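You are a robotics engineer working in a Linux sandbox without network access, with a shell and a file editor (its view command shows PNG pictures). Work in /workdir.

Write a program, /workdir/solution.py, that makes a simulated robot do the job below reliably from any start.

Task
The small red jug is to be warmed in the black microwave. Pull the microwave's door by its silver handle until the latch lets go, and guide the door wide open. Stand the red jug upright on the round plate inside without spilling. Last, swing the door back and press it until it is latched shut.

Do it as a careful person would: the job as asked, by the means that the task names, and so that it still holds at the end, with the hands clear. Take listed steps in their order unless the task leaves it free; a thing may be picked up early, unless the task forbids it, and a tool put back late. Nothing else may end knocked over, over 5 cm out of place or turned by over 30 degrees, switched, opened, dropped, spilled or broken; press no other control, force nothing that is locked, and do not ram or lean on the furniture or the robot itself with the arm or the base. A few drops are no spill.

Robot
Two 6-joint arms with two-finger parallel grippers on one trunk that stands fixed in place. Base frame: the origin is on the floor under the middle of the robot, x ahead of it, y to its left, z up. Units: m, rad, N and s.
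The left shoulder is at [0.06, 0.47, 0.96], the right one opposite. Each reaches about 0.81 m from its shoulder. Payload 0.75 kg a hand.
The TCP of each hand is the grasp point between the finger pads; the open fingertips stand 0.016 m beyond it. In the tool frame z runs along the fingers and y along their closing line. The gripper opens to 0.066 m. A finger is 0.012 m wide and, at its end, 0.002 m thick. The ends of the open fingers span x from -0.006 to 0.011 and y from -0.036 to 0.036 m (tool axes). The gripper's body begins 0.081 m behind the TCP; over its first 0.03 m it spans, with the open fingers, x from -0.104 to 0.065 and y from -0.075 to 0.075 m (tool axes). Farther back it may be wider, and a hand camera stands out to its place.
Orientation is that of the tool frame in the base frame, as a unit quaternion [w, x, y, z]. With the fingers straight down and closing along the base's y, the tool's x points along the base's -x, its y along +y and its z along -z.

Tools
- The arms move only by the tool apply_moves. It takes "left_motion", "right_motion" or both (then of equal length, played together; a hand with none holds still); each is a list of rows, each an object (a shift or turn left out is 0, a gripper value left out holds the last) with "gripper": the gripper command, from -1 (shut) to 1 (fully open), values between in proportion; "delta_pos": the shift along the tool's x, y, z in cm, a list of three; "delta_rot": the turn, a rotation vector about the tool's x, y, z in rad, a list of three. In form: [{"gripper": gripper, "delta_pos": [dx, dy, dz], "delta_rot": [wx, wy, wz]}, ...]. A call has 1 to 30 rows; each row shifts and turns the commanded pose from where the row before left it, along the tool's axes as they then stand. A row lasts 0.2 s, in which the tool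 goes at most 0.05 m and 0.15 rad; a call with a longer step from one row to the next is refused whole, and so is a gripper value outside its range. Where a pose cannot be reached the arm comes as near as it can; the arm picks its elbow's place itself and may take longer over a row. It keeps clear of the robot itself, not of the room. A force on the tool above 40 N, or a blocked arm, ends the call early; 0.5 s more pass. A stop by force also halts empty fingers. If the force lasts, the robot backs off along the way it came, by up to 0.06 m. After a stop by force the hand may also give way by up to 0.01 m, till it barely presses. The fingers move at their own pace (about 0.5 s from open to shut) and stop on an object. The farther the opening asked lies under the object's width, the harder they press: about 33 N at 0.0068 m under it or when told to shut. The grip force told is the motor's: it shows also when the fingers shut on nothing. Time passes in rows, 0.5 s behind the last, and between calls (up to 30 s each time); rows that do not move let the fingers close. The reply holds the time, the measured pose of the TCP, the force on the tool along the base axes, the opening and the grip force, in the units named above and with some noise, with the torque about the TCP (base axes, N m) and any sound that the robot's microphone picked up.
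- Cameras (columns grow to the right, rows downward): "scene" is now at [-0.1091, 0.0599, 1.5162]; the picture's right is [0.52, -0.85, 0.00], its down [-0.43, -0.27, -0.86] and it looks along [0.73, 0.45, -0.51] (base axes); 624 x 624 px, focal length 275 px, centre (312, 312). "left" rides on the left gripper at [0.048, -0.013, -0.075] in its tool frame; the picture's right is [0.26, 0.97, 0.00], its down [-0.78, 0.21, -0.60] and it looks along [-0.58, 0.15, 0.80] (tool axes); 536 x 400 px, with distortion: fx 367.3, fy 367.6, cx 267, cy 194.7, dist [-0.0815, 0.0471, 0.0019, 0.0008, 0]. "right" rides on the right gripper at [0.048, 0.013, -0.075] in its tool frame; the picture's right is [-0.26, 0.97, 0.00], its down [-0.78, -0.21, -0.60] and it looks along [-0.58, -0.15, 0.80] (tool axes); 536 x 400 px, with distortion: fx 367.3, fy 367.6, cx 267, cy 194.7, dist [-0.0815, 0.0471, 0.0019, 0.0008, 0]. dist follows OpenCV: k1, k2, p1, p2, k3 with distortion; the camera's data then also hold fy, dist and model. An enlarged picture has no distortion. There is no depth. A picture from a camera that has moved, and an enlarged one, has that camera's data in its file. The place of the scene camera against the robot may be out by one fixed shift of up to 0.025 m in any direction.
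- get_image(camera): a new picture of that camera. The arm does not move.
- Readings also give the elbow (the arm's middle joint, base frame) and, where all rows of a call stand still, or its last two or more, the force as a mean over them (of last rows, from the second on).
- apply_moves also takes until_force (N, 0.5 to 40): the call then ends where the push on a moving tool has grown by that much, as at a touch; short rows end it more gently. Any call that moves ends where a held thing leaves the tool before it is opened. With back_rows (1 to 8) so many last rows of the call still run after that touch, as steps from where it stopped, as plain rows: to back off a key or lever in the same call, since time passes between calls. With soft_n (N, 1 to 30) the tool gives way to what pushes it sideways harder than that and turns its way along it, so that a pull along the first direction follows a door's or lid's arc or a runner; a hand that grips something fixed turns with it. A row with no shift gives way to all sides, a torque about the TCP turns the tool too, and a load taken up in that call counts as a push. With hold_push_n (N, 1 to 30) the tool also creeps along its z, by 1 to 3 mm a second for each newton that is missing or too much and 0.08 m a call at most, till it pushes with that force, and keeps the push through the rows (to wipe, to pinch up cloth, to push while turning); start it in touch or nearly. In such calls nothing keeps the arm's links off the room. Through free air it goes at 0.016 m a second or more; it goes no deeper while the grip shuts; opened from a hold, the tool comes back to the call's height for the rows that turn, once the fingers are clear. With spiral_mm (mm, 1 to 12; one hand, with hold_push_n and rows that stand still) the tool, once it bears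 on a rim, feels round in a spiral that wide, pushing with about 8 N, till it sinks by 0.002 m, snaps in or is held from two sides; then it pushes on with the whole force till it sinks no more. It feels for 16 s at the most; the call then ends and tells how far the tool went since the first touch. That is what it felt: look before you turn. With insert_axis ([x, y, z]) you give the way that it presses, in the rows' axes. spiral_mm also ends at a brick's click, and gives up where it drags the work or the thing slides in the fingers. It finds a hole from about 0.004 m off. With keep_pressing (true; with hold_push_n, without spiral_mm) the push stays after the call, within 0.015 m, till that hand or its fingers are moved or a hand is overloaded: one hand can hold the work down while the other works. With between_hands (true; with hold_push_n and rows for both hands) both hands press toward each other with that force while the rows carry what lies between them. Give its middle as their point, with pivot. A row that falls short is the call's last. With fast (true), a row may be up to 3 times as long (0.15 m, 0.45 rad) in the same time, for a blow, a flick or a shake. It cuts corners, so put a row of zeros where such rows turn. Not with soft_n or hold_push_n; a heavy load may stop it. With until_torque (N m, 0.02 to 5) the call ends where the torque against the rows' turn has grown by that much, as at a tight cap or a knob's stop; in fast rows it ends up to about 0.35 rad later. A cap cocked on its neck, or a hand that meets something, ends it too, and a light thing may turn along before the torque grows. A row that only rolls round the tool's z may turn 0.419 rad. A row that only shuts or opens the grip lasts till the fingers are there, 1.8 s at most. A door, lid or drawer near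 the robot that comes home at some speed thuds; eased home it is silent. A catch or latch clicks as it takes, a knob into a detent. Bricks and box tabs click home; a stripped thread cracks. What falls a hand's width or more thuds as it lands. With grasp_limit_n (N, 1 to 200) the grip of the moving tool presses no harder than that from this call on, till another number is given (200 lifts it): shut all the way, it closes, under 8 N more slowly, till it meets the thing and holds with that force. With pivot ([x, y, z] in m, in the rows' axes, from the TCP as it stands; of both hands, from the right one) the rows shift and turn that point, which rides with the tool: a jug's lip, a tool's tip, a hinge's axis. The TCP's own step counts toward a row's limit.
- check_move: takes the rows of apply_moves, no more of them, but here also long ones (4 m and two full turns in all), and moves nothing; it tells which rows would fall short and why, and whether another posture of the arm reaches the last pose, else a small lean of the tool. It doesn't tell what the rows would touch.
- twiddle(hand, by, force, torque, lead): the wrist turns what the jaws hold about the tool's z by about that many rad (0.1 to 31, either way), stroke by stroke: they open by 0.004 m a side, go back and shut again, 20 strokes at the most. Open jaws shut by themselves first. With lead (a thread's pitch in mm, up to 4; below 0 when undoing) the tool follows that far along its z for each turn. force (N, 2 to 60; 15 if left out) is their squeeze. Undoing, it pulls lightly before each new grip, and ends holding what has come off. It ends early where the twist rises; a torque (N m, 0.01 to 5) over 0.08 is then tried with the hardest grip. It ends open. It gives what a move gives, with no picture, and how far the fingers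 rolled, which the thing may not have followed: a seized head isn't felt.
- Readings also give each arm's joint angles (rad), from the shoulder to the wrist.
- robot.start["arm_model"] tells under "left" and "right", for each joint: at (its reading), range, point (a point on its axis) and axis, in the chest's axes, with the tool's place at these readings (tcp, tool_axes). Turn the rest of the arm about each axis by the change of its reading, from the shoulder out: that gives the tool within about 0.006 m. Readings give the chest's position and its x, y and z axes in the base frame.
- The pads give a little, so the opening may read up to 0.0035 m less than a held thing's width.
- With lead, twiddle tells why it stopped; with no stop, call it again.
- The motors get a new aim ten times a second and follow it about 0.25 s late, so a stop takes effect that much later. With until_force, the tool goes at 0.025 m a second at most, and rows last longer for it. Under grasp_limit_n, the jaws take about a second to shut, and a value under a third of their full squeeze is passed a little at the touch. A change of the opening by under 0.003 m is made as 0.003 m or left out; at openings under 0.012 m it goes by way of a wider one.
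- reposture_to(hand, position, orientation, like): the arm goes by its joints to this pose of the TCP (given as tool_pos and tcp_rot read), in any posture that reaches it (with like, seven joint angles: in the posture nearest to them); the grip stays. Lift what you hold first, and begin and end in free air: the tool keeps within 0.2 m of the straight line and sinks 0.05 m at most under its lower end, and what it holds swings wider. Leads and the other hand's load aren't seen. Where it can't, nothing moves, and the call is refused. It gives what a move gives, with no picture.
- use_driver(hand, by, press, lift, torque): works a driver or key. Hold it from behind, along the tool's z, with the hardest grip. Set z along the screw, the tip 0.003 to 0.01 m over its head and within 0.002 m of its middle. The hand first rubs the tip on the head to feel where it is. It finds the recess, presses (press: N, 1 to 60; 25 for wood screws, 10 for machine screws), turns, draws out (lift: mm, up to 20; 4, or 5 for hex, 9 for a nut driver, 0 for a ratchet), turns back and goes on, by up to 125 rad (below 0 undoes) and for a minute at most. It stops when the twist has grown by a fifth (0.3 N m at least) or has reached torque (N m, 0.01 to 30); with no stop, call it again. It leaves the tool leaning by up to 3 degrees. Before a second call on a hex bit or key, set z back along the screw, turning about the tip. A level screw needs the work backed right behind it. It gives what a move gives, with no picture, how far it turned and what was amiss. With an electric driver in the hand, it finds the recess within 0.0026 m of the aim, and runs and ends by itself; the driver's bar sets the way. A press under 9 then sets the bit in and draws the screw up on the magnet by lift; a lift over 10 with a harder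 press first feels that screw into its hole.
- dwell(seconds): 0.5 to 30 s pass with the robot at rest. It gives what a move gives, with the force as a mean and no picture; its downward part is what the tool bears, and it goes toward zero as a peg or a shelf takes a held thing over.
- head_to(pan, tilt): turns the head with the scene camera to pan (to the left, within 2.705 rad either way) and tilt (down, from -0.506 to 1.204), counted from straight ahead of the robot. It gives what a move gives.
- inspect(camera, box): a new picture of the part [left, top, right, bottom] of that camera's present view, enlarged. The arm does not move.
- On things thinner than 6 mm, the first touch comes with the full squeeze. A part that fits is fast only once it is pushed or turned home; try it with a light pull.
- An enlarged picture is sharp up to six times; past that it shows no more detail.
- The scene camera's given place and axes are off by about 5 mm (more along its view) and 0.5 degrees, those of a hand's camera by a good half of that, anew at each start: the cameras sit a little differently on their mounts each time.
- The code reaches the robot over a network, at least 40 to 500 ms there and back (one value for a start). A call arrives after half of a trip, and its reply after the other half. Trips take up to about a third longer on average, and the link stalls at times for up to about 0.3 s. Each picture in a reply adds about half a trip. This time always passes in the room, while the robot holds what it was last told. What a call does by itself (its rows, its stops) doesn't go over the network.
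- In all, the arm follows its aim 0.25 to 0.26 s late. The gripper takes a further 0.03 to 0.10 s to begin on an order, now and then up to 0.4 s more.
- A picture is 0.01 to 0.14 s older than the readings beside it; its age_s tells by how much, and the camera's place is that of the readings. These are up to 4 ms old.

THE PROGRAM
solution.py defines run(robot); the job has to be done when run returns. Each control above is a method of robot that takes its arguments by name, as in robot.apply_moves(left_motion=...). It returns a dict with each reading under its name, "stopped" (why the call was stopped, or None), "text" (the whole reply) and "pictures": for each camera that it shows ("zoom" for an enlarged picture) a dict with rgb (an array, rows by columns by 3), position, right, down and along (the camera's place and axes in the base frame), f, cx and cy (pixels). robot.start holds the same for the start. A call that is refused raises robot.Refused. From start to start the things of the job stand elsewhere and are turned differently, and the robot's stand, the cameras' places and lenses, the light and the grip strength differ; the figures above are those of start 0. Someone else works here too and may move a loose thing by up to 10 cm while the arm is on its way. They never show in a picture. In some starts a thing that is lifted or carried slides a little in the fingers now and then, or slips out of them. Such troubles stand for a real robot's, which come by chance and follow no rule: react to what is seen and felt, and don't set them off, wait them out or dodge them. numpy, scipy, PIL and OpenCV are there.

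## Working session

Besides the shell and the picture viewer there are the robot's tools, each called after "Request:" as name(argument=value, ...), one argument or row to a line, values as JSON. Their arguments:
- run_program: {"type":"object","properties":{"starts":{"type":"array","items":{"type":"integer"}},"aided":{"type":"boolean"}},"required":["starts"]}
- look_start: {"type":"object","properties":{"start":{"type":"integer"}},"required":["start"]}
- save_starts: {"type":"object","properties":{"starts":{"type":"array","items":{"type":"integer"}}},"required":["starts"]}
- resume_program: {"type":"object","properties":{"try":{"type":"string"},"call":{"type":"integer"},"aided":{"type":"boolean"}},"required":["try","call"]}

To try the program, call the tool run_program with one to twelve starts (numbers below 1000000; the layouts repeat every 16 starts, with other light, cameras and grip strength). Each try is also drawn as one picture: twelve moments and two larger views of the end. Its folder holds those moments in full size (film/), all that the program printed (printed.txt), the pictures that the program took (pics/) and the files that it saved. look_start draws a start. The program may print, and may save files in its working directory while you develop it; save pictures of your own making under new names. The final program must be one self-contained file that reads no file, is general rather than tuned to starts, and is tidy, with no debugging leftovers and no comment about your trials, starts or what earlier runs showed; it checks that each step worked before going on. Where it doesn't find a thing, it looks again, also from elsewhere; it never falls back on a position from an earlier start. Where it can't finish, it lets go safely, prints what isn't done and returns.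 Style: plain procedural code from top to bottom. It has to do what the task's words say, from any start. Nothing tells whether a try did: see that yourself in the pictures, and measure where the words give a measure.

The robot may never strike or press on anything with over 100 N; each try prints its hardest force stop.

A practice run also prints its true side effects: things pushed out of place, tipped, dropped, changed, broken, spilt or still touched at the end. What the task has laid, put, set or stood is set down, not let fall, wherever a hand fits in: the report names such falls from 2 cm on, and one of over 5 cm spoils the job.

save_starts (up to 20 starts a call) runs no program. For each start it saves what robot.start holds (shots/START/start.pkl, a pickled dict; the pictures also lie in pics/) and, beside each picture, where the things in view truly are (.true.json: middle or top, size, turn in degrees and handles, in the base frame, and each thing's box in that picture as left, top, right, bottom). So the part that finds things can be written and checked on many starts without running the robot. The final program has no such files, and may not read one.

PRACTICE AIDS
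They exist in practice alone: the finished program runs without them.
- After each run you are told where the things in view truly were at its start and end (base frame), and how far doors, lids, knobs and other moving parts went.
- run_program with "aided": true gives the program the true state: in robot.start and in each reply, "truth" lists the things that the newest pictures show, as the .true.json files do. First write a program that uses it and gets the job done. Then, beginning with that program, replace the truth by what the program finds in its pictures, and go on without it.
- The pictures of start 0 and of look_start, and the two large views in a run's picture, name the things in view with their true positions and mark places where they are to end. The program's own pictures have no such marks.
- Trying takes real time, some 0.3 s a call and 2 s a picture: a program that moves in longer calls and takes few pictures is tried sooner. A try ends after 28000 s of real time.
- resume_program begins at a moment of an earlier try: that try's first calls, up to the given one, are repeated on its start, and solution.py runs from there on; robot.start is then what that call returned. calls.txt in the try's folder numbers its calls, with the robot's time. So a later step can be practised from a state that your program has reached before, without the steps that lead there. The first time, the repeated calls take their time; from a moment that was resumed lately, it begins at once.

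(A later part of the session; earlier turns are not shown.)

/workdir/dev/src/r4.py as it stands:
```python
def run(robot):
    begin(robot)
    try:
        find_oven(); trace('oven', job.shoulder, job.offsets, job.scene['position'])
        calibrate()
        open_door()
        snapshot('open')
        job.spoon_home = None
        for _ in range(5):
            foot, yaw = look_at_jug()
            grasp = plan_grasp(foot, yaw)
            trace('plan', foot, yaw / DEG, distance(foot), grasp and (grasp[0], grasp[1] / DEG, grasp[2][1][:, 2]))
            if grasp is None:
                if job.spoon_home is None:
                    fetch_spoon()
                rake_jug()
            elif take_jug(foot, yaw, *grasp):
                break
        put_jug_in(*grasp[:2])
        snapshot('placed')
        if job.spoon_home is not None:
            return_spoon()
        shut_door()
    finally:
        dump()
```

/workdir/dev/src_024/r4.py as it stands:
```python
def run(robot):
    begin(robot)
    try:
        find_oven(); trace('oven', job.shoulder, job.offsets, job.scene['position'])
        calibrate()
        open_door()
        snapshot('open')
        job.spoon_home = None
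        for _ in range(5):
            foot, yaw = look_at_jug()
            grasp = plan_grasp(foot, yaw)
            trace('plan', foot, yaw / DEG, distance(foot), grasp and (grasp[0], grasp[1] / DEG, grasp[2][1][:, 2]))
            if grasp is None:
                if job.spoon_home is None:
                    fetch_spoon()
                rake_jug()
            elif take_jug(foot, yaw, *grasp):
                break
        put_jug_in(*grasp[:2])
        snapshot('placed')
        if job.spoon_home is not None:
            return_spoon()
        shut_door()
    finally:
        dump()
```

```bash
cd /workdir/runs; cp -r ../dev/src ../dev/src_024; for s in 16 17; do echo == $s; sed -n '/swing/,$p' 024_start$s/trace.txt | grep -v '^ ' | sed 's/\(settle [0-9] [0-9.]*\).*/\1/' | cut -c1-130 | paste -sd'|' | sed 's/|[0-9]* settle/ s/g' | tr '|' '\n'; done
```

```text
== 16
74 swing [92. 45. 20. 40.] s 1 1.452 s 0 1.452 s 3 0.9994
86 handle 0 0.0118 [0.0009 0.0003 0.0002]
91 pulled 9.782 0.0118  [10.1, -5.7, -1.2]
101 swung 92.32 0.0118  [-4.3, -11.5, 0.5] [-0.0015  0.0002  0.0004]
106 snapshot open
106 jug [ 0.1607 -0.4533  1.15  ] s 0 1.414
116 jug [ 0.1607 -0.4533  1.15  ]
116 ahead [0.0006 0.003  0.    ]
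116 plan [ 0.1607 -0.4533  1.15  ] 36 0.79 None
116 pull 0.480746 [-0.9255  1.2691] s 0 2.615 s 4 1.765 s 2 1.01
134 on pull 0.008 [ 0.0003 -0.0007  0.0016]
139 slid 0.235 0.2234 0.0076 [ 0.0116 -0.0001  0.0023] [18.9, 0.8, -17.6] 
141 slid 0.245 0.2335 0.0076 [ 0.0015 -0.0002  0.0023] [18.6, 3.4, -17.9] 
147 pull 0.37041214 [-1.9901  1.2593] s 0 2.773
151 spoon 0.6136161 [-0.233  -0.2482  0.695 ] 1.5
151 snapshot drawer s 0 3.39 s 0 1.123
159 down 3 [-0.4673 -0.4241  3.5056] [-7.2, 2.8, 7.8]
160 down 0 [-0.7552 -0.0668  0.4935] [-7.8, 3.6, 7.7]
161 down -3 [ 0.9542 -0.5435  0.2758] [-12.9, 2.2, 13.0]
163 spoon gripped 0.0092
177 carried 0.0092 s 4 1.197
187 down 6 [-1.2151  0.3774  6.7892] [13.9, -8.2, 3.5]
188 down 3 [-0.7906  0.0902  4.4684] [14.8, -10.7, 3.5]
189 down -8.674e-16 [-1.0835  0.0943 -0.7114] [12.4, -10.2, 2.2]
190 down -3 [-0.8494  0.0007 -1.1343] [22.2, -16.6, 8.2]
191 down -6 [-0.0092  0.0067 -1.3618] [21.1, -15.8, 11.7]
196 snapshot staged s 0 1.971
197 spoon 0.824839 [-0.1158 -0.4829  0.86  ] -22 s 0 2.841 s 1 0.8351
205 behind [ 0.0006 -0.0002 -0.0002]
207 spoon gripped 0.0115
213 raised 0.0115 (array([-0.2461, -0.4324,  0.9242]), array([[-0.2627,  0.3796,  0.8871],
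213 snapshot armed
213 jug [ 0.1607 -0.4533  1.15  ]
213 stroke 0.79 0.796 0.66 1 18.73 -0.05636 s 0 1.391
218 jug [ 0.1608 -0.4535  1.15  ] s 0 1.579
224 lane (array([ 0.039 , -0.4669,  1.1911]), array([[-0.3591,  0.4582,  0.8131],
233 sweep (array([ 0.0329, -0.3295,  1.1814]), array([[-0.3934,  0.2891,  0.8727],
241 swept (array([-0.0221, -0.2065,  1.1824]), array([[-0.4076,  0.1073,  0.9068],
248 jug [ 0.0833 -0.1929  1.15  ] s 0 2.541 s 2 1.247
263 laid 0.0115 [-0.0007  0.0007 -0.0002]
268 snapshot raked
268 jug [ 0.0844 -0.1924  1.15  ] s 0 2.017
274 jug [ 0.0844 -0.1924  1.15  ]
274 ahead [-0.0006  0.0032  0.    ]
274 plan [ 0.0844 -0.1924  1.15  ] 345 0.6542 (0.04, 21.0, array([ 0.9315, -0.0617, -0.3584])) s 0 2.995
276 ahead [-0.0006  0.0032  0.    ] s 4 3.881 s 2 1.451
289 at jug [ 0.0004  0.0004 -0.0013]
291 gripped 0.0477 [ 0.0009  0.0004 -0.0014]
295 lifted 0.0477 [-0.0072  0.0004  0.0131]
295 carry [ 0.194 -0.195  0.912] [-0.075 -0.195  0.968] s 2 1.032
308 mouth 0.0477 [-0.0004 -0.0008 -0.0005]
318 inside 0.0477 [-0.0006 -0.0032  0.0019]
321 down 9 [-0.6635 -2.1058  7.2242] [7.0, -0.5, 4.1]
322 down 6 [-0.793  -2.1453  1.9372] [-22.9, 1.1, 0.4]
323 down 3 [-0.3679 -2.1099  1.1291] [-15.8, 1.1, 1.0]
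324 down 2.602e-15 [ 0.0087 -2.4953 -2.0737] [-29.4, 0.4, 0.1]
325 down -3 [ 0.435  -2.4508 -2.1842] [11.1, -1.7, 5.2]
326 down -6 [ 0.4779 -2.0861 -2.1961] [15.1, -0.7, 5.7]
328 released [ 0.0013 -0.0024  0.0015]
333 ahead [ 0.0018 -0.003   0.    ]
337 snapshot placed s 2 3.298
342 spoon 0.80463815 [-0.1169 -0.4815  0.86  ] -22 s 4 1.345
353 down 3 [ 1.3937 -0.4355 -1.218 ] [20.7, -16.5, 8.8]
355 down 0 [ 1.4186 -0.4335 -1.1314] [19.3, -14.5, 11.6]
356 down -3 [ 1.4438 -0.4315 -1.1439] [18.6, -13.5, 12.5]
357 down -6 [ 1.4487 -0.4358 -1.2385] [15.4, -12.5, 14.2]
358 spoon gripped 0.009 s 3 1.021
383 down 6 [-0.7675 -0.948   4.9115] [-7.0, 2.1, 5.9]
384 down 3 [ 2.3262 -1.8441  3.1931] [-9.8, 3.5, 5.9]
385 down -8.674e-16 [ 1.9302 -2.1151  0.2885] [-8.8, 3.1, 7.9]
386 down -3 [ 3.4606 -2.1363  0.2578] [-9.9, 3.5, 13.8]
392 snapshot returned
392 pull 0.36936614 [-1.9406  0.1366] s 0 1.407 s 0 0.798 s 0 0.984
402 on pull 0.0069 [ 0.0019 -0.0008 -0.0006]
408 slid -0.004 -0.001151 0.0063 [ 0.0012 -0.0016 -0.0035] [-17.7, 1.0, 13.5] 
414 pull 0.47883773 [-1.0368  6.3981] s 0 2.48 s 0 2.48 s 4 1.451
436 handle 92.32 0.0118 [-0.0003  0.0004 -0.0009]
449 press 0 1.503 0.0118  [-26.3, 12.9, -2.5]
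450 press 0.004 1.009 0.0118  [-28.2, 12.1, -0.5]
451 press 0.008 0.3442 0.0118 heard: click [-27.2, 11.8, -2.5]
== 17
43 swing [92. 45. 20. 40.] s 0 3.328 s 1 1.618 s 2 0.8187
55 handle 0 0.0116 [0.0003 0.0007 0.0003]
59 pulled 10.04 0.0117  [15.4, -6.5, 2.6]
68 swung 92.07 0.0117  [-4.0, -15.1, -0.3] [-0.0006  0.0001  0.0004]
73 snapshot open
73 jug [ 0.2103 -0.3482  1.15  ] s 1 2.862
84 jug [ 0.2103 -0.3482  1.15  ]
84 ahead [-0.007   0.0004  0.    ]
84 plan [ 0.2103 -0.3482  1.15  ] 339 0.7944 None
84 pull 0.4965763 [0.1073 0.6681] s 0 2.782 s 3 0.9726 s 0 1.02
102 on pull 0.007 [ 0.001  -0.0013 -0.0005]
108 slid 0.235 0.2234 0.0075 [ 0.0116 -0.0011  0.0028] [17.7, -5.9, -20.3] 
109 slid 0.245 0.2328 0.0075 [ 0.0022 -0.001   0.0031] [18.4, -5.2, -19.7] 
116 pull 0.38812762 [-0.8983  0.4655] s 0 1.957
121 spoon 0.6576609 [-0.2321 -0.2514  0.695 ] 1.5
121 snapshot drawer s 0 2.542 s 4 1.92
134 down 3 [-0.2081 -0.7408  2.2069] [-9.4, 0.8, 7.5]
135 down 0 [ 0.3996 -0.703   0.8128] [-10.9, 0.2, 10.0]
136 down -3 [ 1.3847 -0.6756  0.6352] [-14.0, 0.6, 17.4]
138 spoon gripped 0.009
152 carried 0.009 s 1 1.352
159 down 6 [-1.2281  0.7184  5.4541] [3.7, -1.3, 5.3]
160 down 3 [-1.0451  1.015   2.1555] [3.8, -2.0, 5.6]
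162 down -8.674e-16 [-0.76    0.803   0.5729] [5.6, -3.7, 10.4]
163 down -3 [0.2239 0.3942 0.7133] [9.9, -4.6, 16.4]
168 snapshot staged s 1 2.154
171 spoon 0.8157358 [-0.1162 -0.4824  0.86  ] -22 s 1 2.345 s 2 0.8252
182 behind [ 0.0007 -0.0001 -0.0005]
184 spoon gripped 0.0114
190 raised 0.0114 (array([-0.2448, -0.4299,  0.9238]), array([[-0.2561,  0.3688,  0.8935],
190 snapshot armed
190 jug [ 0.2103 -0.3482  1.15  ]
190 stroke 0.7944 0.8004 0.67 1 17.79 0.01951 s 0 3.818
200 jug [ 0.2605 -0.3313  1.15  ]
200 jug [ 0.2093 -0.3484  1.15  ]
200 stroke 0.7935 0.7995 0.67 1 17.67 0.01948 s 2 3.115
205 jug [ 0.2661 -0.3293  1.15  ]
205 jug [ 0.2461 -0.3364  1.15  ]
205 stroke 0.8288 0.8071 0.68 1 20.34 0.05319 s 0 1.891
208 jug [ 0.2427 -0.3374  1.15  ] s 4 3.041
218 lane (array([ 0.103 , -0.4006,  1.195 ]), array([[-0.3893,  0.208 ,  0.8973],
230 sweep (array([ 0.0658, -0.2253,  1.1827]), array([[-0.4112, -0.04  ,  0.9107],
236 swept (array([-0.0194, -0.1306,  1.1851]), array([[-0.4024, -0.2161,  0.8896],
243 jug [ 0.0726 -0.0829  1.15  ] s 1 3.817 s 4 4.28
262 laid 0.0111 [ 0.0032 -0.0018  0.0054]
268 snapshot raked
268 jug [ 0.075  -0.0814  1.15  ] s 1 1.471
275 jug [ 0.0739 -0.0821  1.15  ]
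275 ahead [-0.007 -0.001  0.   ]
275 plan [ 0.0739 -0.0821  1.15  ] 342 0.6748 (0.04, 21.0, array([ 0.9027,  0.238 , -0.3584])) s 0 1.714
278 ahead [0.0482 0.0066 0.    ] s 4 1.308 s 0 1.107
289 at jug [ 0.0002 -0.001   0.0004]
292 gripped 0.0478 [ 0.0007 -0.001   0.0007]
295 lifted 0.0478 [-0.0061 -0.0031  0.0095]
295 carry [ 0.194 -0.195  0.912] [-0.075 -0.195  0.968] s 0 2.84
308 mouth 0.0478 [ 0.002  -0.0019  0.0006]
318 inside 0.0478 [-0.0006 -0.0034 -0.0032]
321 down 9 [-0.5109 -3.8184  6.0379] [-9.1, -0.4, 2.4]
322 down 6 [-0.1579 -3.7668  5.7366] [3.8, 1.2, 3.8]
324 down 3 [ 0.0833 -4.0249  0.4296] [-19.4, -1.5, 2.5]
325 down 2.602e-15 [ 0.5346 -3.9713  0.3473] [-14.9, -0.2, 4.2]
326 down -3 [ 1.2092 -3.8013  0.5598] [3.4, 0.9, 5.4]
330 released [ 0.0018 -0.006   0.0031]
334 ahead [-0.0121 -0.0085  0.    ]
338 snapshot placed s 0 3.606
342 spoon 0.8110828 [-0.1181 -0.4876  0.86  ] -19 s 4 9.214
355 down 3 [1.0571 1.6723 1.0146] [-18.0, 9.1, 0.6]
356 down 0 [1.0641 1.6805 0.9985] [-8.9, 4.4, 4.6]
357 down -3 [1.157  1.6725 0.9144] [-2.3, 0.7, 11.3]
359 spoon gripped 0.0092 s 4 1.445
386 down 6 [ 0.4078 -0.2305  6.5624] [-6.5, -0.7, 6.7]
387 down 3 [ 0.3987 -0.2682  2.7712] [-6.3, -0.3, 6.6]
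388 down -8.674e-16 [ 0.4808 -0.346   0.7858] [-8.2, 0.0, 9.7]
390 down -3 [ 1.8857 -0.526   0.7156] [-12.4, 0.0, 15.7]
396 snapshot returned
396 pull 0.39630476 [-0.712   0.0538] s 0 1.757 s 1 1.472 s 1 1.001
409 on pull 0.007 [ 0.0003 -0.0012 -0.    ]
414 slid -0.004 -0.0003494 0.0063 [ 0.0003 -0.001  -0.0032] [-17.5, 0.2, 12.6] 
422 pull 0.4784948 [8.417  3.4594] s 0 3.467 s 3 2.219 s 1 1.157
444 handle 92.07 0.0116 [ 0.0002  0.0001 -0.0016]
456 press 0 0.3852 0.0116 heard: click [-30.2, 9.2, -0.2]
```

View /workdir/runs/024_start17/film.png

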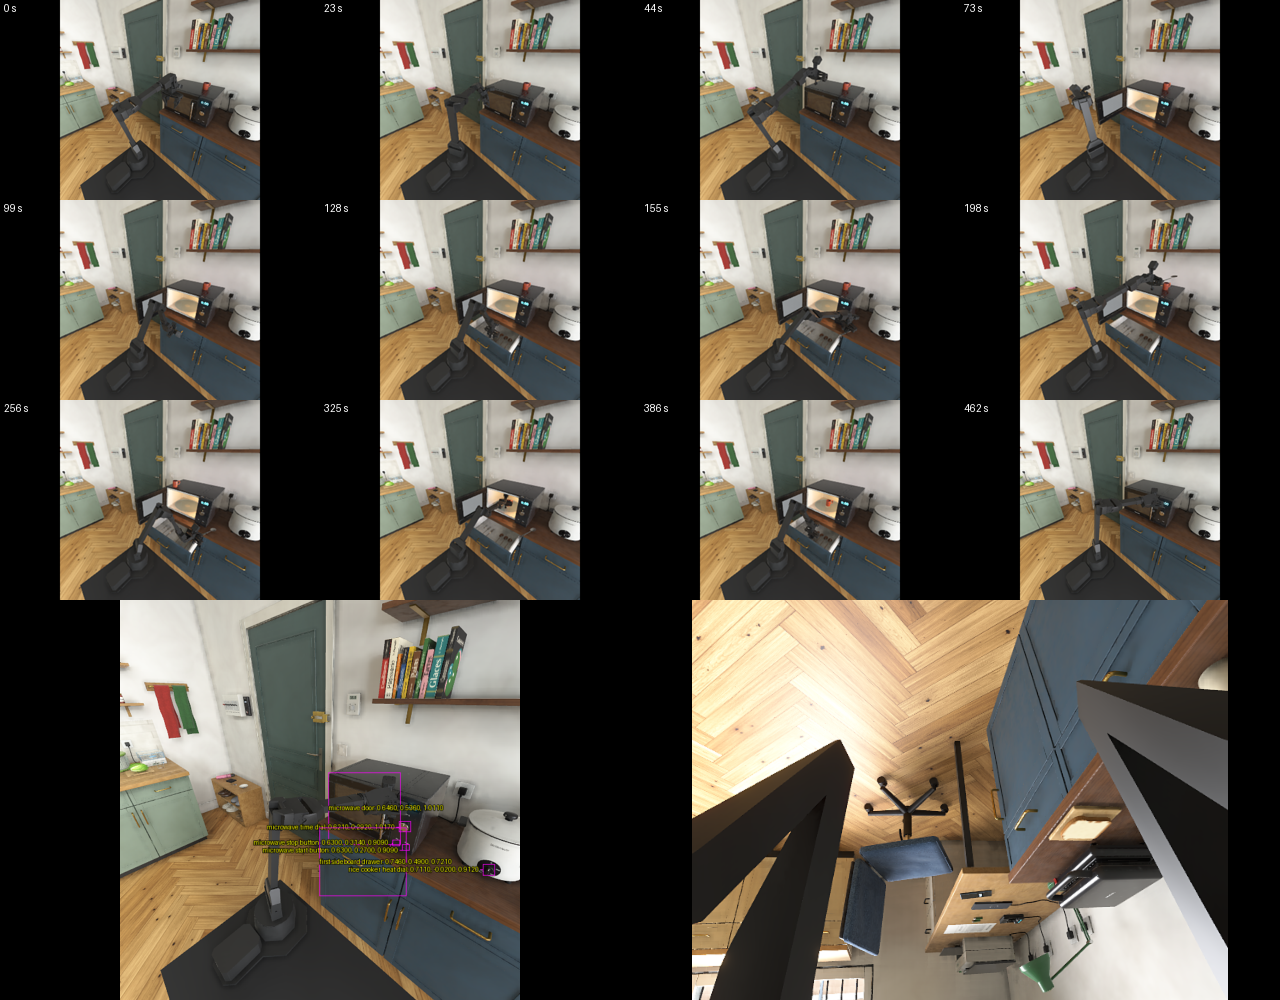

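```bash
cd /workdir; cat b.sh; wc -l dev/src/*.py; cat dev/src/a_head.py dev/src/b_arm.py dev/src/c_room.py
```

```text
#!/bin/bash
cd /workdir/dev/src; /workdir/mk.sh $(ls [a-w]_*.py) x_log.py $1
   42 dev/src/a_head.py
   97 dev/src/b_arm.py
   70 dev/src/c_room.py
  186 dev/src/d_move.py
   24 dev/src/e9.py
   99 dev/src/e_see.py
  170 dev/src/f_oven.py
   96 dev/src/g_door.py
  114 dev/src/h_findjug.py
   94 dev/src/i_carry.py
   54 dev/src/j_drawer.py
  180 dev/src/k_spoon.py
   15 dev/src/r1.py
   19 dev/src/r2.py
   21 dev/src/r3.py
   25 dev/src/r4.py
   35 dev/src/r5.py
   22 dev/src/x_log.py
 1363 total
"""Open the microwave, stand the red jug on its plate and latch the door again.

Places are given in the oven's frame: the origin is on the floor under the door's hinge, x points
into the oven, y to its left and z up. A pose is a pair of the TCP's place and the tool's axes.
"""
from types import SimpleNamespace

import cv2
import numpy as np
from scipy.optimize import least_squares, minimize
from scipy.spatial.transform import Rotation

DEG = np.pi / 180
X, Y, Z = np.eye(3)
job = SimpleNamespace()


def require(holds, trouble):
    if not holds:
        raise RuntimeError(trouble)


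def about(axis, angle):
    c, s = np.cos(angle), np.sin(angle)
    if axis == 'x':
        return np.array([[1, 0, 0], [0, c, -s], [0, s, c]])
    if axis == 'y':
        return np.array([[c, 0, s], [0, 1, 0], [-s, 0, c]])
    return np.array([[c, -s, 0], [s, c, 0], [0, 0, 1]])


def wrap(angle):
    return (angle + np.pi) % (2 * np.pi) - np.pi


def heading(yaw):
    return np.array([np.cos(yaw), np.sin(yaw), 0.0])


def turn_between(axes, other):
    return Rotation.from_matrix(axes.T @ other).as_rotvec()


# ---------------------------------------------------------------- the arm's geometry

UPPER_ARM, FOREARM, HAND, ELBOW_SET = 0.3059, 0.3, 0.2, 0.1974
FINGERTIP = 0.016
LONGEST = 0.6045
JOINT_LOW = np.array([-2.95, -1.75, 0.3, -2.95, -1.75, -2.95])
JOINT_HIGH = np.array([2.95, 1.17, 3.0, 2.95, 2.12, 2.95])
LEVEL = np.array([[0.0, 0, 1], [0, 1, 0], [-1, 0, 0]])


def facing(yaw, pitch, roll=0.0):
    """Tool axes for fingers that point along yaw and downward by pitch."""
    return about('z', yaw) @ about('y', pitch) @ LEVEL @ about('z', roll)


def bearing(point):
    return np.arctan2(point[1] - job.shoulder[1], point[0] - job.shoulder[0])


def distance(point):
    return np.hypot(point[0] - job.shoulder[0], point[1] - job.shoulder[1])


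def links(q, shoulder):
    """The elbow, the wrist, and the axes of the waist, the rolled forearm and the tool."""
    waist = about('z', q[0])
    elbow = shoulder + UPPER_ARM * waist @ about('y', q[1] + ELBOW_SET - np.pi / 2)[:, 0]
    forearm = waist @ about('y', q[1] + q[2] - np.pi / 2) @ about('x', q[3])
    tool = forearm @ about('y', q[4]) @ about('x', q[5]) @ LEVEL
    return elbow, elbow + FOREARM * forearm[:, 0], waist, forearm, tool


def pose_of(q, shoulder=None):
    _, wrist, _, _, tool = links(q, job.shoulder if shoulder is None else shoulder)
    return wrist + HAND * tool[:, 2], tool


def joints_for(pose, near, shoulder, damped):
    """Joint angles for a pose. Damped, the forearm is kept from spinning at a straight wrist."""
    place, axes = pose
    along = axes[:, 2]
    for _ in range(3 if damped else 1):
        wrist = place - HAND * along - shoulder
        span = np.clip(np.linalg.norm(wrist), 0.03, UPPER_ARM + FOREARM - 1e-4)
        rise = np.arctan2(wrist[2], np.hypot(wrist[0], wrist[1]))
        upper = rise + np.arccos((UPPER_ARM ** 2 + span ** 2 - FOREARM ** 2) / (2 * UPPER_ARM * span))
        fore = rise - np.arccos((FOREARM ** 2 + span ** 2 - UPPER_ARM ** 2) / (2 * FOREARM * span))
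        waist = near[0] + wrap(np.arctan2(wrist[1], wrist[0]) - near[0])
        frame = about('z', waist) @ about('y', -fore)
        z = frame.T @ axes[:, 2]
        share = min(1.0, (z[1] ** 2 + z[2] ** 2) / 0.03) if damped else 1.0
        roll = near[3] + share * wrap(2 * (np.arctan2(z[1], -z[2]) - near[3])) / 2
        if np.hypot(z[1], z[2]) < 1e-4:
            roll = near[3]
        pitch = np.arctan2(z[1] * np.sin(roll) - z[2] * np.cos(roll), z[0])
        frame = frame @ about('x', roll) @ about('y', pitch)
        along = frame[:, 0]
        if share == 1.0:
            break
    twist = np.arctan2(frame[:, 2] @ axes[:, 1], frame[:, 1] @ axes[:, 1])
    lift = np.pi / 2 - ELBOW_SET - upper
    return np.array([waist, lift, np.pi / 2 - lift - fore, roll, pitch, near[5] + wrap(twist - near[5])])


def solve(pose, near=None):
    """Joint angles that reach the pose, going on from near if it is given; None if there are none."""
    if np.linalg.norm(pose[0] - HAND * pose[1][:, 2] - job.shoulder) > LONGEST:
        return None
    q = joints_for(pose, job.offsets if near is None else near, job.shoulder, near is not None)
    return q if np.all((JOINT_LOW < q - job.offsets) & (q - job.offsets < JOINT_HIGH)) else None


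def joint_path(start, poses):
    """Joint angles along straight lines through the poses; None where the arm can't follow."""
    path, (place, axes) = [start], pose_of(start)
    for end, end_axes in poses:
        turn = turn_between(axes, end_axes)
        count = int(max(np.linalg.norm(end - place) / 0.01, np.linalg.norm(turn) / 0.04)) + 1
        for share in np.arange(1, count + 1) / count:
            pose = place + share * (end - place), axes @ Rotation.from_rotvec(share * turn).as_matrix()
            path.append(solve(pose, path[-1]))
            if path[-1] is None or np.abs(path[-1] - path[-2]).max() > 0.5:
                return None
        place, axes = end, end_axes
    return path


def joint_ramp(*stops):
    """Joint angles from stop to stop. The forearm rolls only while the wrist is bent."""
    path = [stops[0]]
    for start, end in zip(stops, stops[1:]):
        ramp = np.linspace(start, end, int(np.abs(end - start).max() / 0.025) + 2)[1:]
        bent = np.cumsum(np.clip(np.abs(ramp[:, 4]) - 0.25, 0.001, 0.3))
        ramp[:, 3::2] = start[3::2] + np.outer(bent / bent[-1], (end - start)[3::2])
        path.extend(ramp)
    return path


# ---------------------------------------------------------------- the room

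COUNTER_TOP, OVEN_TOP = 0.86, 1.15
PLATE = np.array([0.194, -0.195, 0.912])
FURNITURE = np.array([[[-0.06, -2.5, 0.0], [0.6, 0.06, COUNTER_TOP]],       # sideboard
                      [[0.028, -0.4, 0.8], [0.4, 0.0, PLATE[2]]],           # the oven's floor
                      [[0.028, -0.4, 1.127], [0.4, 0.0, OVEN_TOP]],         # roof
                      [[0.028, -0.025, 0.8], [0.4, 0.0, OVEN_TOP]],         # left wall
                      [[0.0, -0.489, 0.8], [0.4, -0.368, OVEN_TOP]],        # right wall
                      [[-0.02, -0.452, 0.995], [0.0, -0.41, 1.04]],         # dial
                      [[0.04, -0.95, 0.8], [0.4, -0.58, 1.12]],             # rice cooker
                      [[0.2, -2.5, 1.42], [0.6, 0.1, 2.0]]])                # shelves
DOOR = np.array([[[0.0, -0.374, 0.872], [0.028, 0.0, OVEN_TOP]],            # leaf
                 [[-0.045, -0.354, 0.915], [0.0, -0.34, 1.105]]])           # handle
NOWHERE = np.zeros((2, 3))
PLATFORM = np.array([[[-1.0, -0.75, 0.0], [0.21, 0.75, 0.83]]])             # in the base frame
FOOT = np.array([[[-0.06, -0.06, -0.15], [0.06, 0.06, 0.08]]])              # round the shoulder
HAND_BALLS = np.array([[0.0, -0.06, -0.096, 0.023], [0.0, 0.0, -0.1, 0.032], [0.0, 0.06, -0.096, 0.023],
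                       [0.046, -0.01, -0.082, 0.019], [0.046, 0.01, -0.082, 0.019],
                       [-0.077, 0.0, -0.112, 0.03], [-0.042, 0.0, -0.135, 0.022],
                       [0.0, 0.0, -0.15, 0.035], [0.0, 0.0, -0.2, 0.04]])
FINGER_BALLS = np.array([[0.002, 0.002, 0.01, 0.006], [0.0, 0.007, -0.012, 0.009],
                         [0.0, 0.012, -0.036, 0.014], [0.0, 0.016, -0.062, 0.018]])


def balls(q, opening):
    """Centres and radii of balls that cover the arm; those of the two fingers come first."""
    elbow, wrist, waist, _, tool = links(q, job.shoulder)
    upper_arm = 0.3 * waist @ about('y', q[1])[:, 2]
    finger = FINGER_BALLS + [0, opening / 2, 0, 0]
    hand = np.vstack([finger, finger * [1, -1, 1, 1], HAND_BALLS, job.load])
    share = np.linspace(0, 1, 7)[:, None]
    centres = np.vstack([wrist + (hand[:, :3] + HAND * Z) @ tool.T, elbow + share * (wrist - elbow),
                         job.shoulder + share[2:] * upper_arm])
    return centres, np.r_[hand[:, 3], 0.045, [0.035] * 6, [0.025] * 4, 0.04]


def gap(points, boxes):
    beyond = np.maximum(boxes[:, 0] - points[:, None], points[:, None] - boxes[:, 1])
    return (np.linalg.norm(np.maximum(beyond, 0), axis=2) + np.minimum(beyond.max(2), 0)).min(1)


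def clearance(q, opening=0.066, door=DOOR, angle=None):
    centres, radii = balls(q, opening)
    drawer = [[-0.09 - job.drawer, -0.45, 0.68], [0.0, -0.01, 0.815]]
    gaps = np.minimum.reduce([gap(centres, np.array([*FURNITURE, drawer, job.jug_box])),
                              gap(centres @ about('z', -(job.door if angle is None else angle)), door),
                              gap((centres - job.shoulder) @ job.base_axes + job.read_shoulder, PLATFORM)])
    own_foot = gap(centres[:-12] - job.shoulder, FOOT) - radii[:-12]
    return min((gaps - radii).min(), own_foot.min())


def route(goal):
    """The shortest of many joint paths to the goal that keeps clear of the room."""
    start, dice = job.q, np.random.default_rng(0)
    need = min(0.025, clearance(start) - 0.004, clearance(goal) - 0.004)
    weight = np.array([1.5, 1.5, 1.0, 0.3, 0.6, 0.2])

    def posture(like):
        return like * [1, 0, 0, 1, 0, 1] + dice.uniform([-0.4, -1.0, 0.7, 0, 0.3, 0], [0.4, 0.4, 2.4, 0, 2.0, 0])

    ways = [[start, goal]] + [[start, posture((start + goal) / 2), goal] for _ in range(150)]
    ways += [[start, posture(start), posture(goal), goal] for _ in range(600)]
    for way in sorted(ways, key=lambda stops: np.linalg.norm(np.diff(stops, axis=0) * weight, axis=1).sum()):
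        path = joint_ramp(*way)
        if all(clearance(q) > need for q in path[::9] + path):
            return path
    require(False, 'there is no free way for the arm')
```

```bash
cd /workdir; cat dev/src/d_move.py dev/src/e_see.py
```

```text
# ---------------------------------------------------------------- moving

def read_pose(reply):
    w, x, y, z = reply[job.hand + '_tcp_rot']
    return np.array(reply[job.hand + '_tool_pos']), Rotation.from_quat([x, y, z, w]).as_matrix()


def read_joints():
    """The joint angles as the motors read them, sharpened by the steadier reading of the pose."""
    mirror = -1 if job.hand == 'left' else 1
    rough = np.delete(job.reply[job.hand + '_joint angles'], 2) * [mirror, 1, 1, mirror, 1, mirror]
    return joints_for(read_pose(job.reply), rough, job.read_shoulder, True)


def true_pose():
    return pose_of(read_joints() + job.offsets)


def width():
    return job.reply[job.hand + '_width']


def start_afresh():
    job.aim = read_pose(job.reply)
    job.q = read_joints() + job.offsets
    job.slip = np.zeros(6)


def fix_command():
    """Rows go on from the commanded pose, which isn't told. Set it, so that it is known exactly."""
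    start_afresh()
    pose = {'position': job.reply[job.hand + '_tool_pos'], 'orientation': job.reply[job.hand + '_tcp_rot']}
    job.reply = job.robot.reposture_to(hand=job.hand, like=job.reply[job.hand + '_joint angles'], **pose)


def send(rows, **options):
    """One call of the arm. False if it was cut short, after which the command is the measured pose."""
    job.reply = job.robot.apply_moves(**{job.hand + '_motion': rows}, **options)
    job.heard += ''.join(line for line in job.reply['text'].splitlines() if line.startswith('heard'))
    if job.reply['stopped'] or 'out of reach' in job.reply['text']:
        trace('cut', job.reply['stopped'], [l for l in job.reply['text'].splitlines() if 'reach' in l or 'stop' in l], len(rows), job.q, read_joints() + job.offsets)
        start_afresh()
        return False
    record()
    return True


def friction_lead(q):
    """How far the command has to lie from q for the joints to stand there, by how they last moved."""
    lever = distance(links(q, job.shoulder)[1])
    friction = np.array([0.15, 0.44 + 1.5 * lever, 0.43, 0.2, 0.2, 0.2])
    sag = np.array([0, 3.2 * lever - 0.5, 0.3, 0, 0, 0])
    return (job.slip * friction - sag) * DEG + ((1 + job.slip) * job.trim[0] + (1 - job.slip) * job.trim[1]) / 2


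def rows_along(path, pace):
    """The rows that take the command along a joint path, pace metres a row and finer at a straight wrist."""
    steps = []
    for before, q in zip(path, path[1:]):
        job.slip = np.clip(job.slip + (q - before) / 0.003, -1, 1)
        steps.append(q - job.offsets + friction_lead(q))
    poses = [pose_of(q, job.read_shoulder) for q in steps]
    rows, last = [], joints_for(job.aim, path[0] - job.offsets, job.read_shoulder, True)

    def size(k):
        turning = 0.05 if last[4] * steps[k][4] < 0.01 else 0.25
        return max(np.linalg.norm(poses[k][0] - job.aim[0]) / pace, np.abs(steps[k] - last)[:3].max() / turning,
                   np.linalg.norm(turn_between(job.aim[1], poses[k][1])) / min(0.14, 4 * pace),
                   np.abs(steps[k] - last)[3:].max() / 0.25)

    for k, (place, axes) in enumerate(poses):
        if k + 1 < len(poses) and size(k + 1) <= 1:
            continue
        count = int(size(k)) + 1
        shift, turn = (place - job.aim[0]) / count, turn_between(job.aim[1], axes) / count
        for part in range(count):
            now = job.aim[1] @ Rotation.from_rotvec(part * turn).as_matrix()
            rows.append({'delta_pos': (100 * shift @ now).tolist(), 'delta_rot': turn.tolist()})
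        job.aim, last = (place, axes), steps[k]
    return rows


def follow(path, pace=0.03, opening=None):
    """Drive along a joint path, taking it up again where the arm falls short. False if the arm was stopped."""
    for _ in range(3):
        rows, job.q = rows_along(path, pace), path[-1]
        if opening is not None:
            rows[0]['gripper'] = opening / 0.033 - 1
        if all(send(rows[k:k + 30]) for k in range(0, len(rows), 30)):
            return True
        if job.reply['stopped']:
            break
        ahead = min(np.abs(np.array(path) - job.q)[:, [0, 1, 2, 4]].sum(1).argmin() + 6, len(path) - 1)
        path = joint_ramp(job.q, path[ahead]) + path[ahead + 1:]
    return False


def settle(within=0.0015):
    """Trim the command until the hand stands where the last move meant it to. False if it is held up."""
    place, axes = pose_of(job.q)
    for attempt in range(5):
        now, now_axes = true_pose()
        miss = max(np.linalg.norm(now - place), np.linalg.norm(turn_between(now_axes, axes)) / 6)
        if miss < within or attempt == 4:
            break
        error = job.q - read_joints() - job.offsets
        error += error[3] * max(1 - 2 * abs(job.q[4]), 0) * np.array([0, 0, 0, -1, 0, 1])
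        shares = np.array([1 + job.slip, 1 - job.slip]) / 2
        job.trim = np.clip(job.trim + shares * np.clip(error, -0.012, 0.012), -0.025, 0.025)
        job.slip = np.where(np.abs(error) > 0.001, np.sign(error), job.slip)
        if not follow([job.q, job.q]):
            return False
    trace('settle', attempt, 1000 * miss, np.degrees(job.trim).round(2).tolist())
    return miss < 0.005


def travel(pose, opening=None):
    """Go to a pose through free air."""
    goal = solve(pose)
    require(goal is not None, 'a pose is out of reach')
    for _ in range(2):
        if follow(route(goal), 0.04, opening):
            return settle(0.004)
    require(False, 'the arm was stopped on its way')


def glide(*poses, pace=0.02, opening=None):
    """Go along straight lines through the poses. False if the arm was stopped."""
    path = joint_path(job.q, poses)
    require(path is not None, "the arm can't follow a line")
    return follow(path, pace, opening)


def reach(*poses, **options):
    return glide(*poses, **options) and settle()


def touch_down(pose, above):
    """Lower the hand, from that far above the pose, till it follows no more. False if it meets nothing."""
    glide(moved(pose, above * Z), pace=0.01)
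    for height in np.arange(above, -0.01, -0.003) - 0.003:
        before = true_pose()[0][2]
        glide(moved(pose, height * Z), pace=0.004)
        trace('down', 1000 * height, 1000 * (true_pose()[0] - pose[0]), job.reply[job.hand + '_ft_force'])
        if before - true_pose()[0][2] < 0.001 and true_pose()[0][2] - pose[0][2] > height + 0.002:
            return True
    return False


def hold(points, radii):
    """Count balls round these points as part of the hand."""
    place, axes = true_pose()
    job.load = np.c_[(np.reshape(points, (-1, 3)) - place) @ axes, radii]


def grip(opening):
    send([{'gripper': opening / 0.033 - 1}])
    return width()


def let_go(opening):
    """Stop pressing or pulling, and open the fingers. Gives the hand's pose."""
    job.q, job.slip = read_joints() + job.offsets, np.zeros(6)
    follow([job.q, job.q])
    grip(opening)
    hold([], [])
    return pose_of(job.q)


def moved(pose, shift):
    return pose[0] + shift, pose[1]


def backed(pose, length):
    return moved(pose, -length * pose[1][:, 2])


def in_plane(place, pitch):
    """The pose at a place with the fingers pointing straight away from the shoulder."""
    return place, facing(bearing(place), pitch)


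def plane_line(places, pitch):
    return [in_plane(place, pitch) for start, end in zip(places, places[1:])
            for place in np.linspace(start, end, int(np.linalg.norm(end - start) / 0.02) + 2)[1:]]


# ---------------------------------------------------------------- pictures

def project(cam, points):
    d = np.asarray(points, float) - cam['position']
    depth = np.maximum(d @ cam['along'], 1e-3)
    x, y = d @ cam['right'] / depth, d @ cam['down'] / depth
    if 'dist' in cam:
        k1, k2, p1, p2, _ = cam['dist']
        r2 = np.minimum(x * x + y * y, 2.0)
        gain = 1 + k1 * r2 + k2 * r2 * r2
        x, y = (x * gain + 2 * p1 * x * y + p2 * (r2 + 2 * x * x),
                y * gain + 2 * p2 * x * y + p1 * (r2 + 2 * y * y))
    return np.stack([cam['cx'] + cam['f'] * x, cam['cy'] + cam.get('fy', cam['f']) * y], -1)


def point_at(cam, pixel, height):
    ray = cam['along'] + ((pixel[0] - cam['cx']) * cam['right'] + (pixel[1] - cam['cy']) * cam['down']) / cam['f']
    return cam['position'] + ray * (height - cam['position'][2]) / ray[2]


def carried(cam, shift, turn):
    axes = {key: turn @ cam[key] for key in ('right', 'down', 'along')}
    return {**cam, **axes, 'position': turn @ cam['position'] + shift}


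def nudged(cam, change):
    turn = Rotation.from_rotvec(change[3:]).as_matrix()
    return carried(cam, cam['position'] - turn @ cam['position'] + change[:3], turn)


def relative(cam, pose):
    return carried(cam, -pose[0] @ pose[1], pose[1].T)


def frame_between(cam, same):
    """The shift and turn that carry a camera to where the other one is."""
    turn = sum(np.outer(same[key], cam[key]) for key in ('right', 'down', 'along'))
    return same['position'] - turn @ cam['position'], turn


def hand_picture():
    """A picture of the hand's camera, with the joint readings it was taken at and its true place."""
    cam = job.robot.get_image(camera=job.hand)['pictures'][job.hand]
    q = joints_for(frame_between(job.mount, cam), read_joints(), job.read_shoulder, True)
    return {**cam, 'q': q, **carried(job.lens, *pose_of(q + job.offsets)), 'rgb': cam['rgb']}


def scene_zoom(cam, point, half):
    """The scene camera's enlarged picture round a point, which is given in cam's frame."""
    u, v = np.clip(project(cam, point), half, np.array(cam['rgb'].shape[1::-1]) - half).astype(int).tolist()
    return job.robot.inspect(camera='scene', box=[u - half, v - half, u + half, v + half])['pictures']['zoom']


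def oven_zoom(point, half):
    return carried(scene_zoom(job.scene, point, half), *job.scene_frame)


def flat_view(cam, centre, across, down, half_size):
    """The picture of a plane, one pixel for each step across and down. Also, what of it is in view."""
    a, b = np.meshgrid(*(np.arange(-half, half + 1) for half in half_size))
    pixels = (project(cam, centre + a[..., None] * across + b[..., None] * down) - 0.5).astype(np.float32)
    inside = np.all((pixels > 0) & (pixels < np.array(cam['rgb'].shape[1::-1]) - 1), axis=2)
    return cv2.remap(cam['rgb'], pixels, None, cv2.INTER_LINEAR, None, cv2.BORDER_REPLICATE), inside


def peak(score):
    """The best score, and its place from the middle to a fraction of a pixel."""
    row, col = np.unravel_index(np.argmax(score), score.shape)
    if not (0 < row < score.shape[0] - 1 and 0 < col < score.shape[1] - 1):
        return -1.0, np.zeros(2)
    near = np.array([score[row, col - 1:col + 2], score[row - 1:row + 2, col]])
    fraction = 0.5 * (near[:, 0] - near[:, 2]) / np.minimum(near @ [1, -2, 1], -1e-9)
    return score[row, col], fraction + [col - score.shape[1] // 2, row - score.shape[0] // 2]


def edge_directions(picture):
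    smooth = cv2.GaussianBlur(picture.astype(np.float32), (0, 0), 1.0)
    gx, gy = (np.atleast_3d(cv2.Sobel(smooth, -1, *order)) / 8 for order in ((1, 0), (0, 1)))
    strength = (gx * gx + gy * gy).mean(2, keepdims=True)
    return np.dstack([(gx * gx - gy * gy).mean(2), (2 * gx * gy).mean(2)]) / (strength + 4)


def find_outline(cam, outline, centre, across, down, reach, turns=(0.0,)):
    """Where a line drawing (in mm, along across and down) fits the edges best: score, place, turn."""
    half = np.abs(outline).max(0).astype(int) * 2 + 4
    stencil = np.zeros((*(2 * half[::-1] + 1), 2), np.float32)
    for start, end in zip(2 * outline + half, 2 * outline[1:] + half):
        angle = 2 * np.arctan2(*(end - start)[::-1])
        cv2.line(stencil, np.rint(start).astype(int), np.rint(end).astype(int), (-np.cos(angle), -np.sin(angle)))
    length = np.linalg.norm(stencil, axis=2).sum()
    stencil, found = cv2.GaussianBlur(stencil, (0, 0), 1.0), []
    for turn in turns:
        steps = 0.0005 * about('z', -turn)[:2, :2] @ [across, down]
        picture, inside = flat_view(cam, centre, *steps, half + 2 * np.array(reach))
        score, at = peak(cv2.matchTemplate(edge_directions(picture) * inside[..., None], stencil, cv2.TM_CCORR))
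        found.append((score / length, centre + at @ steps, turn))
    return max(found, key=lambda fit: fit[0])
```

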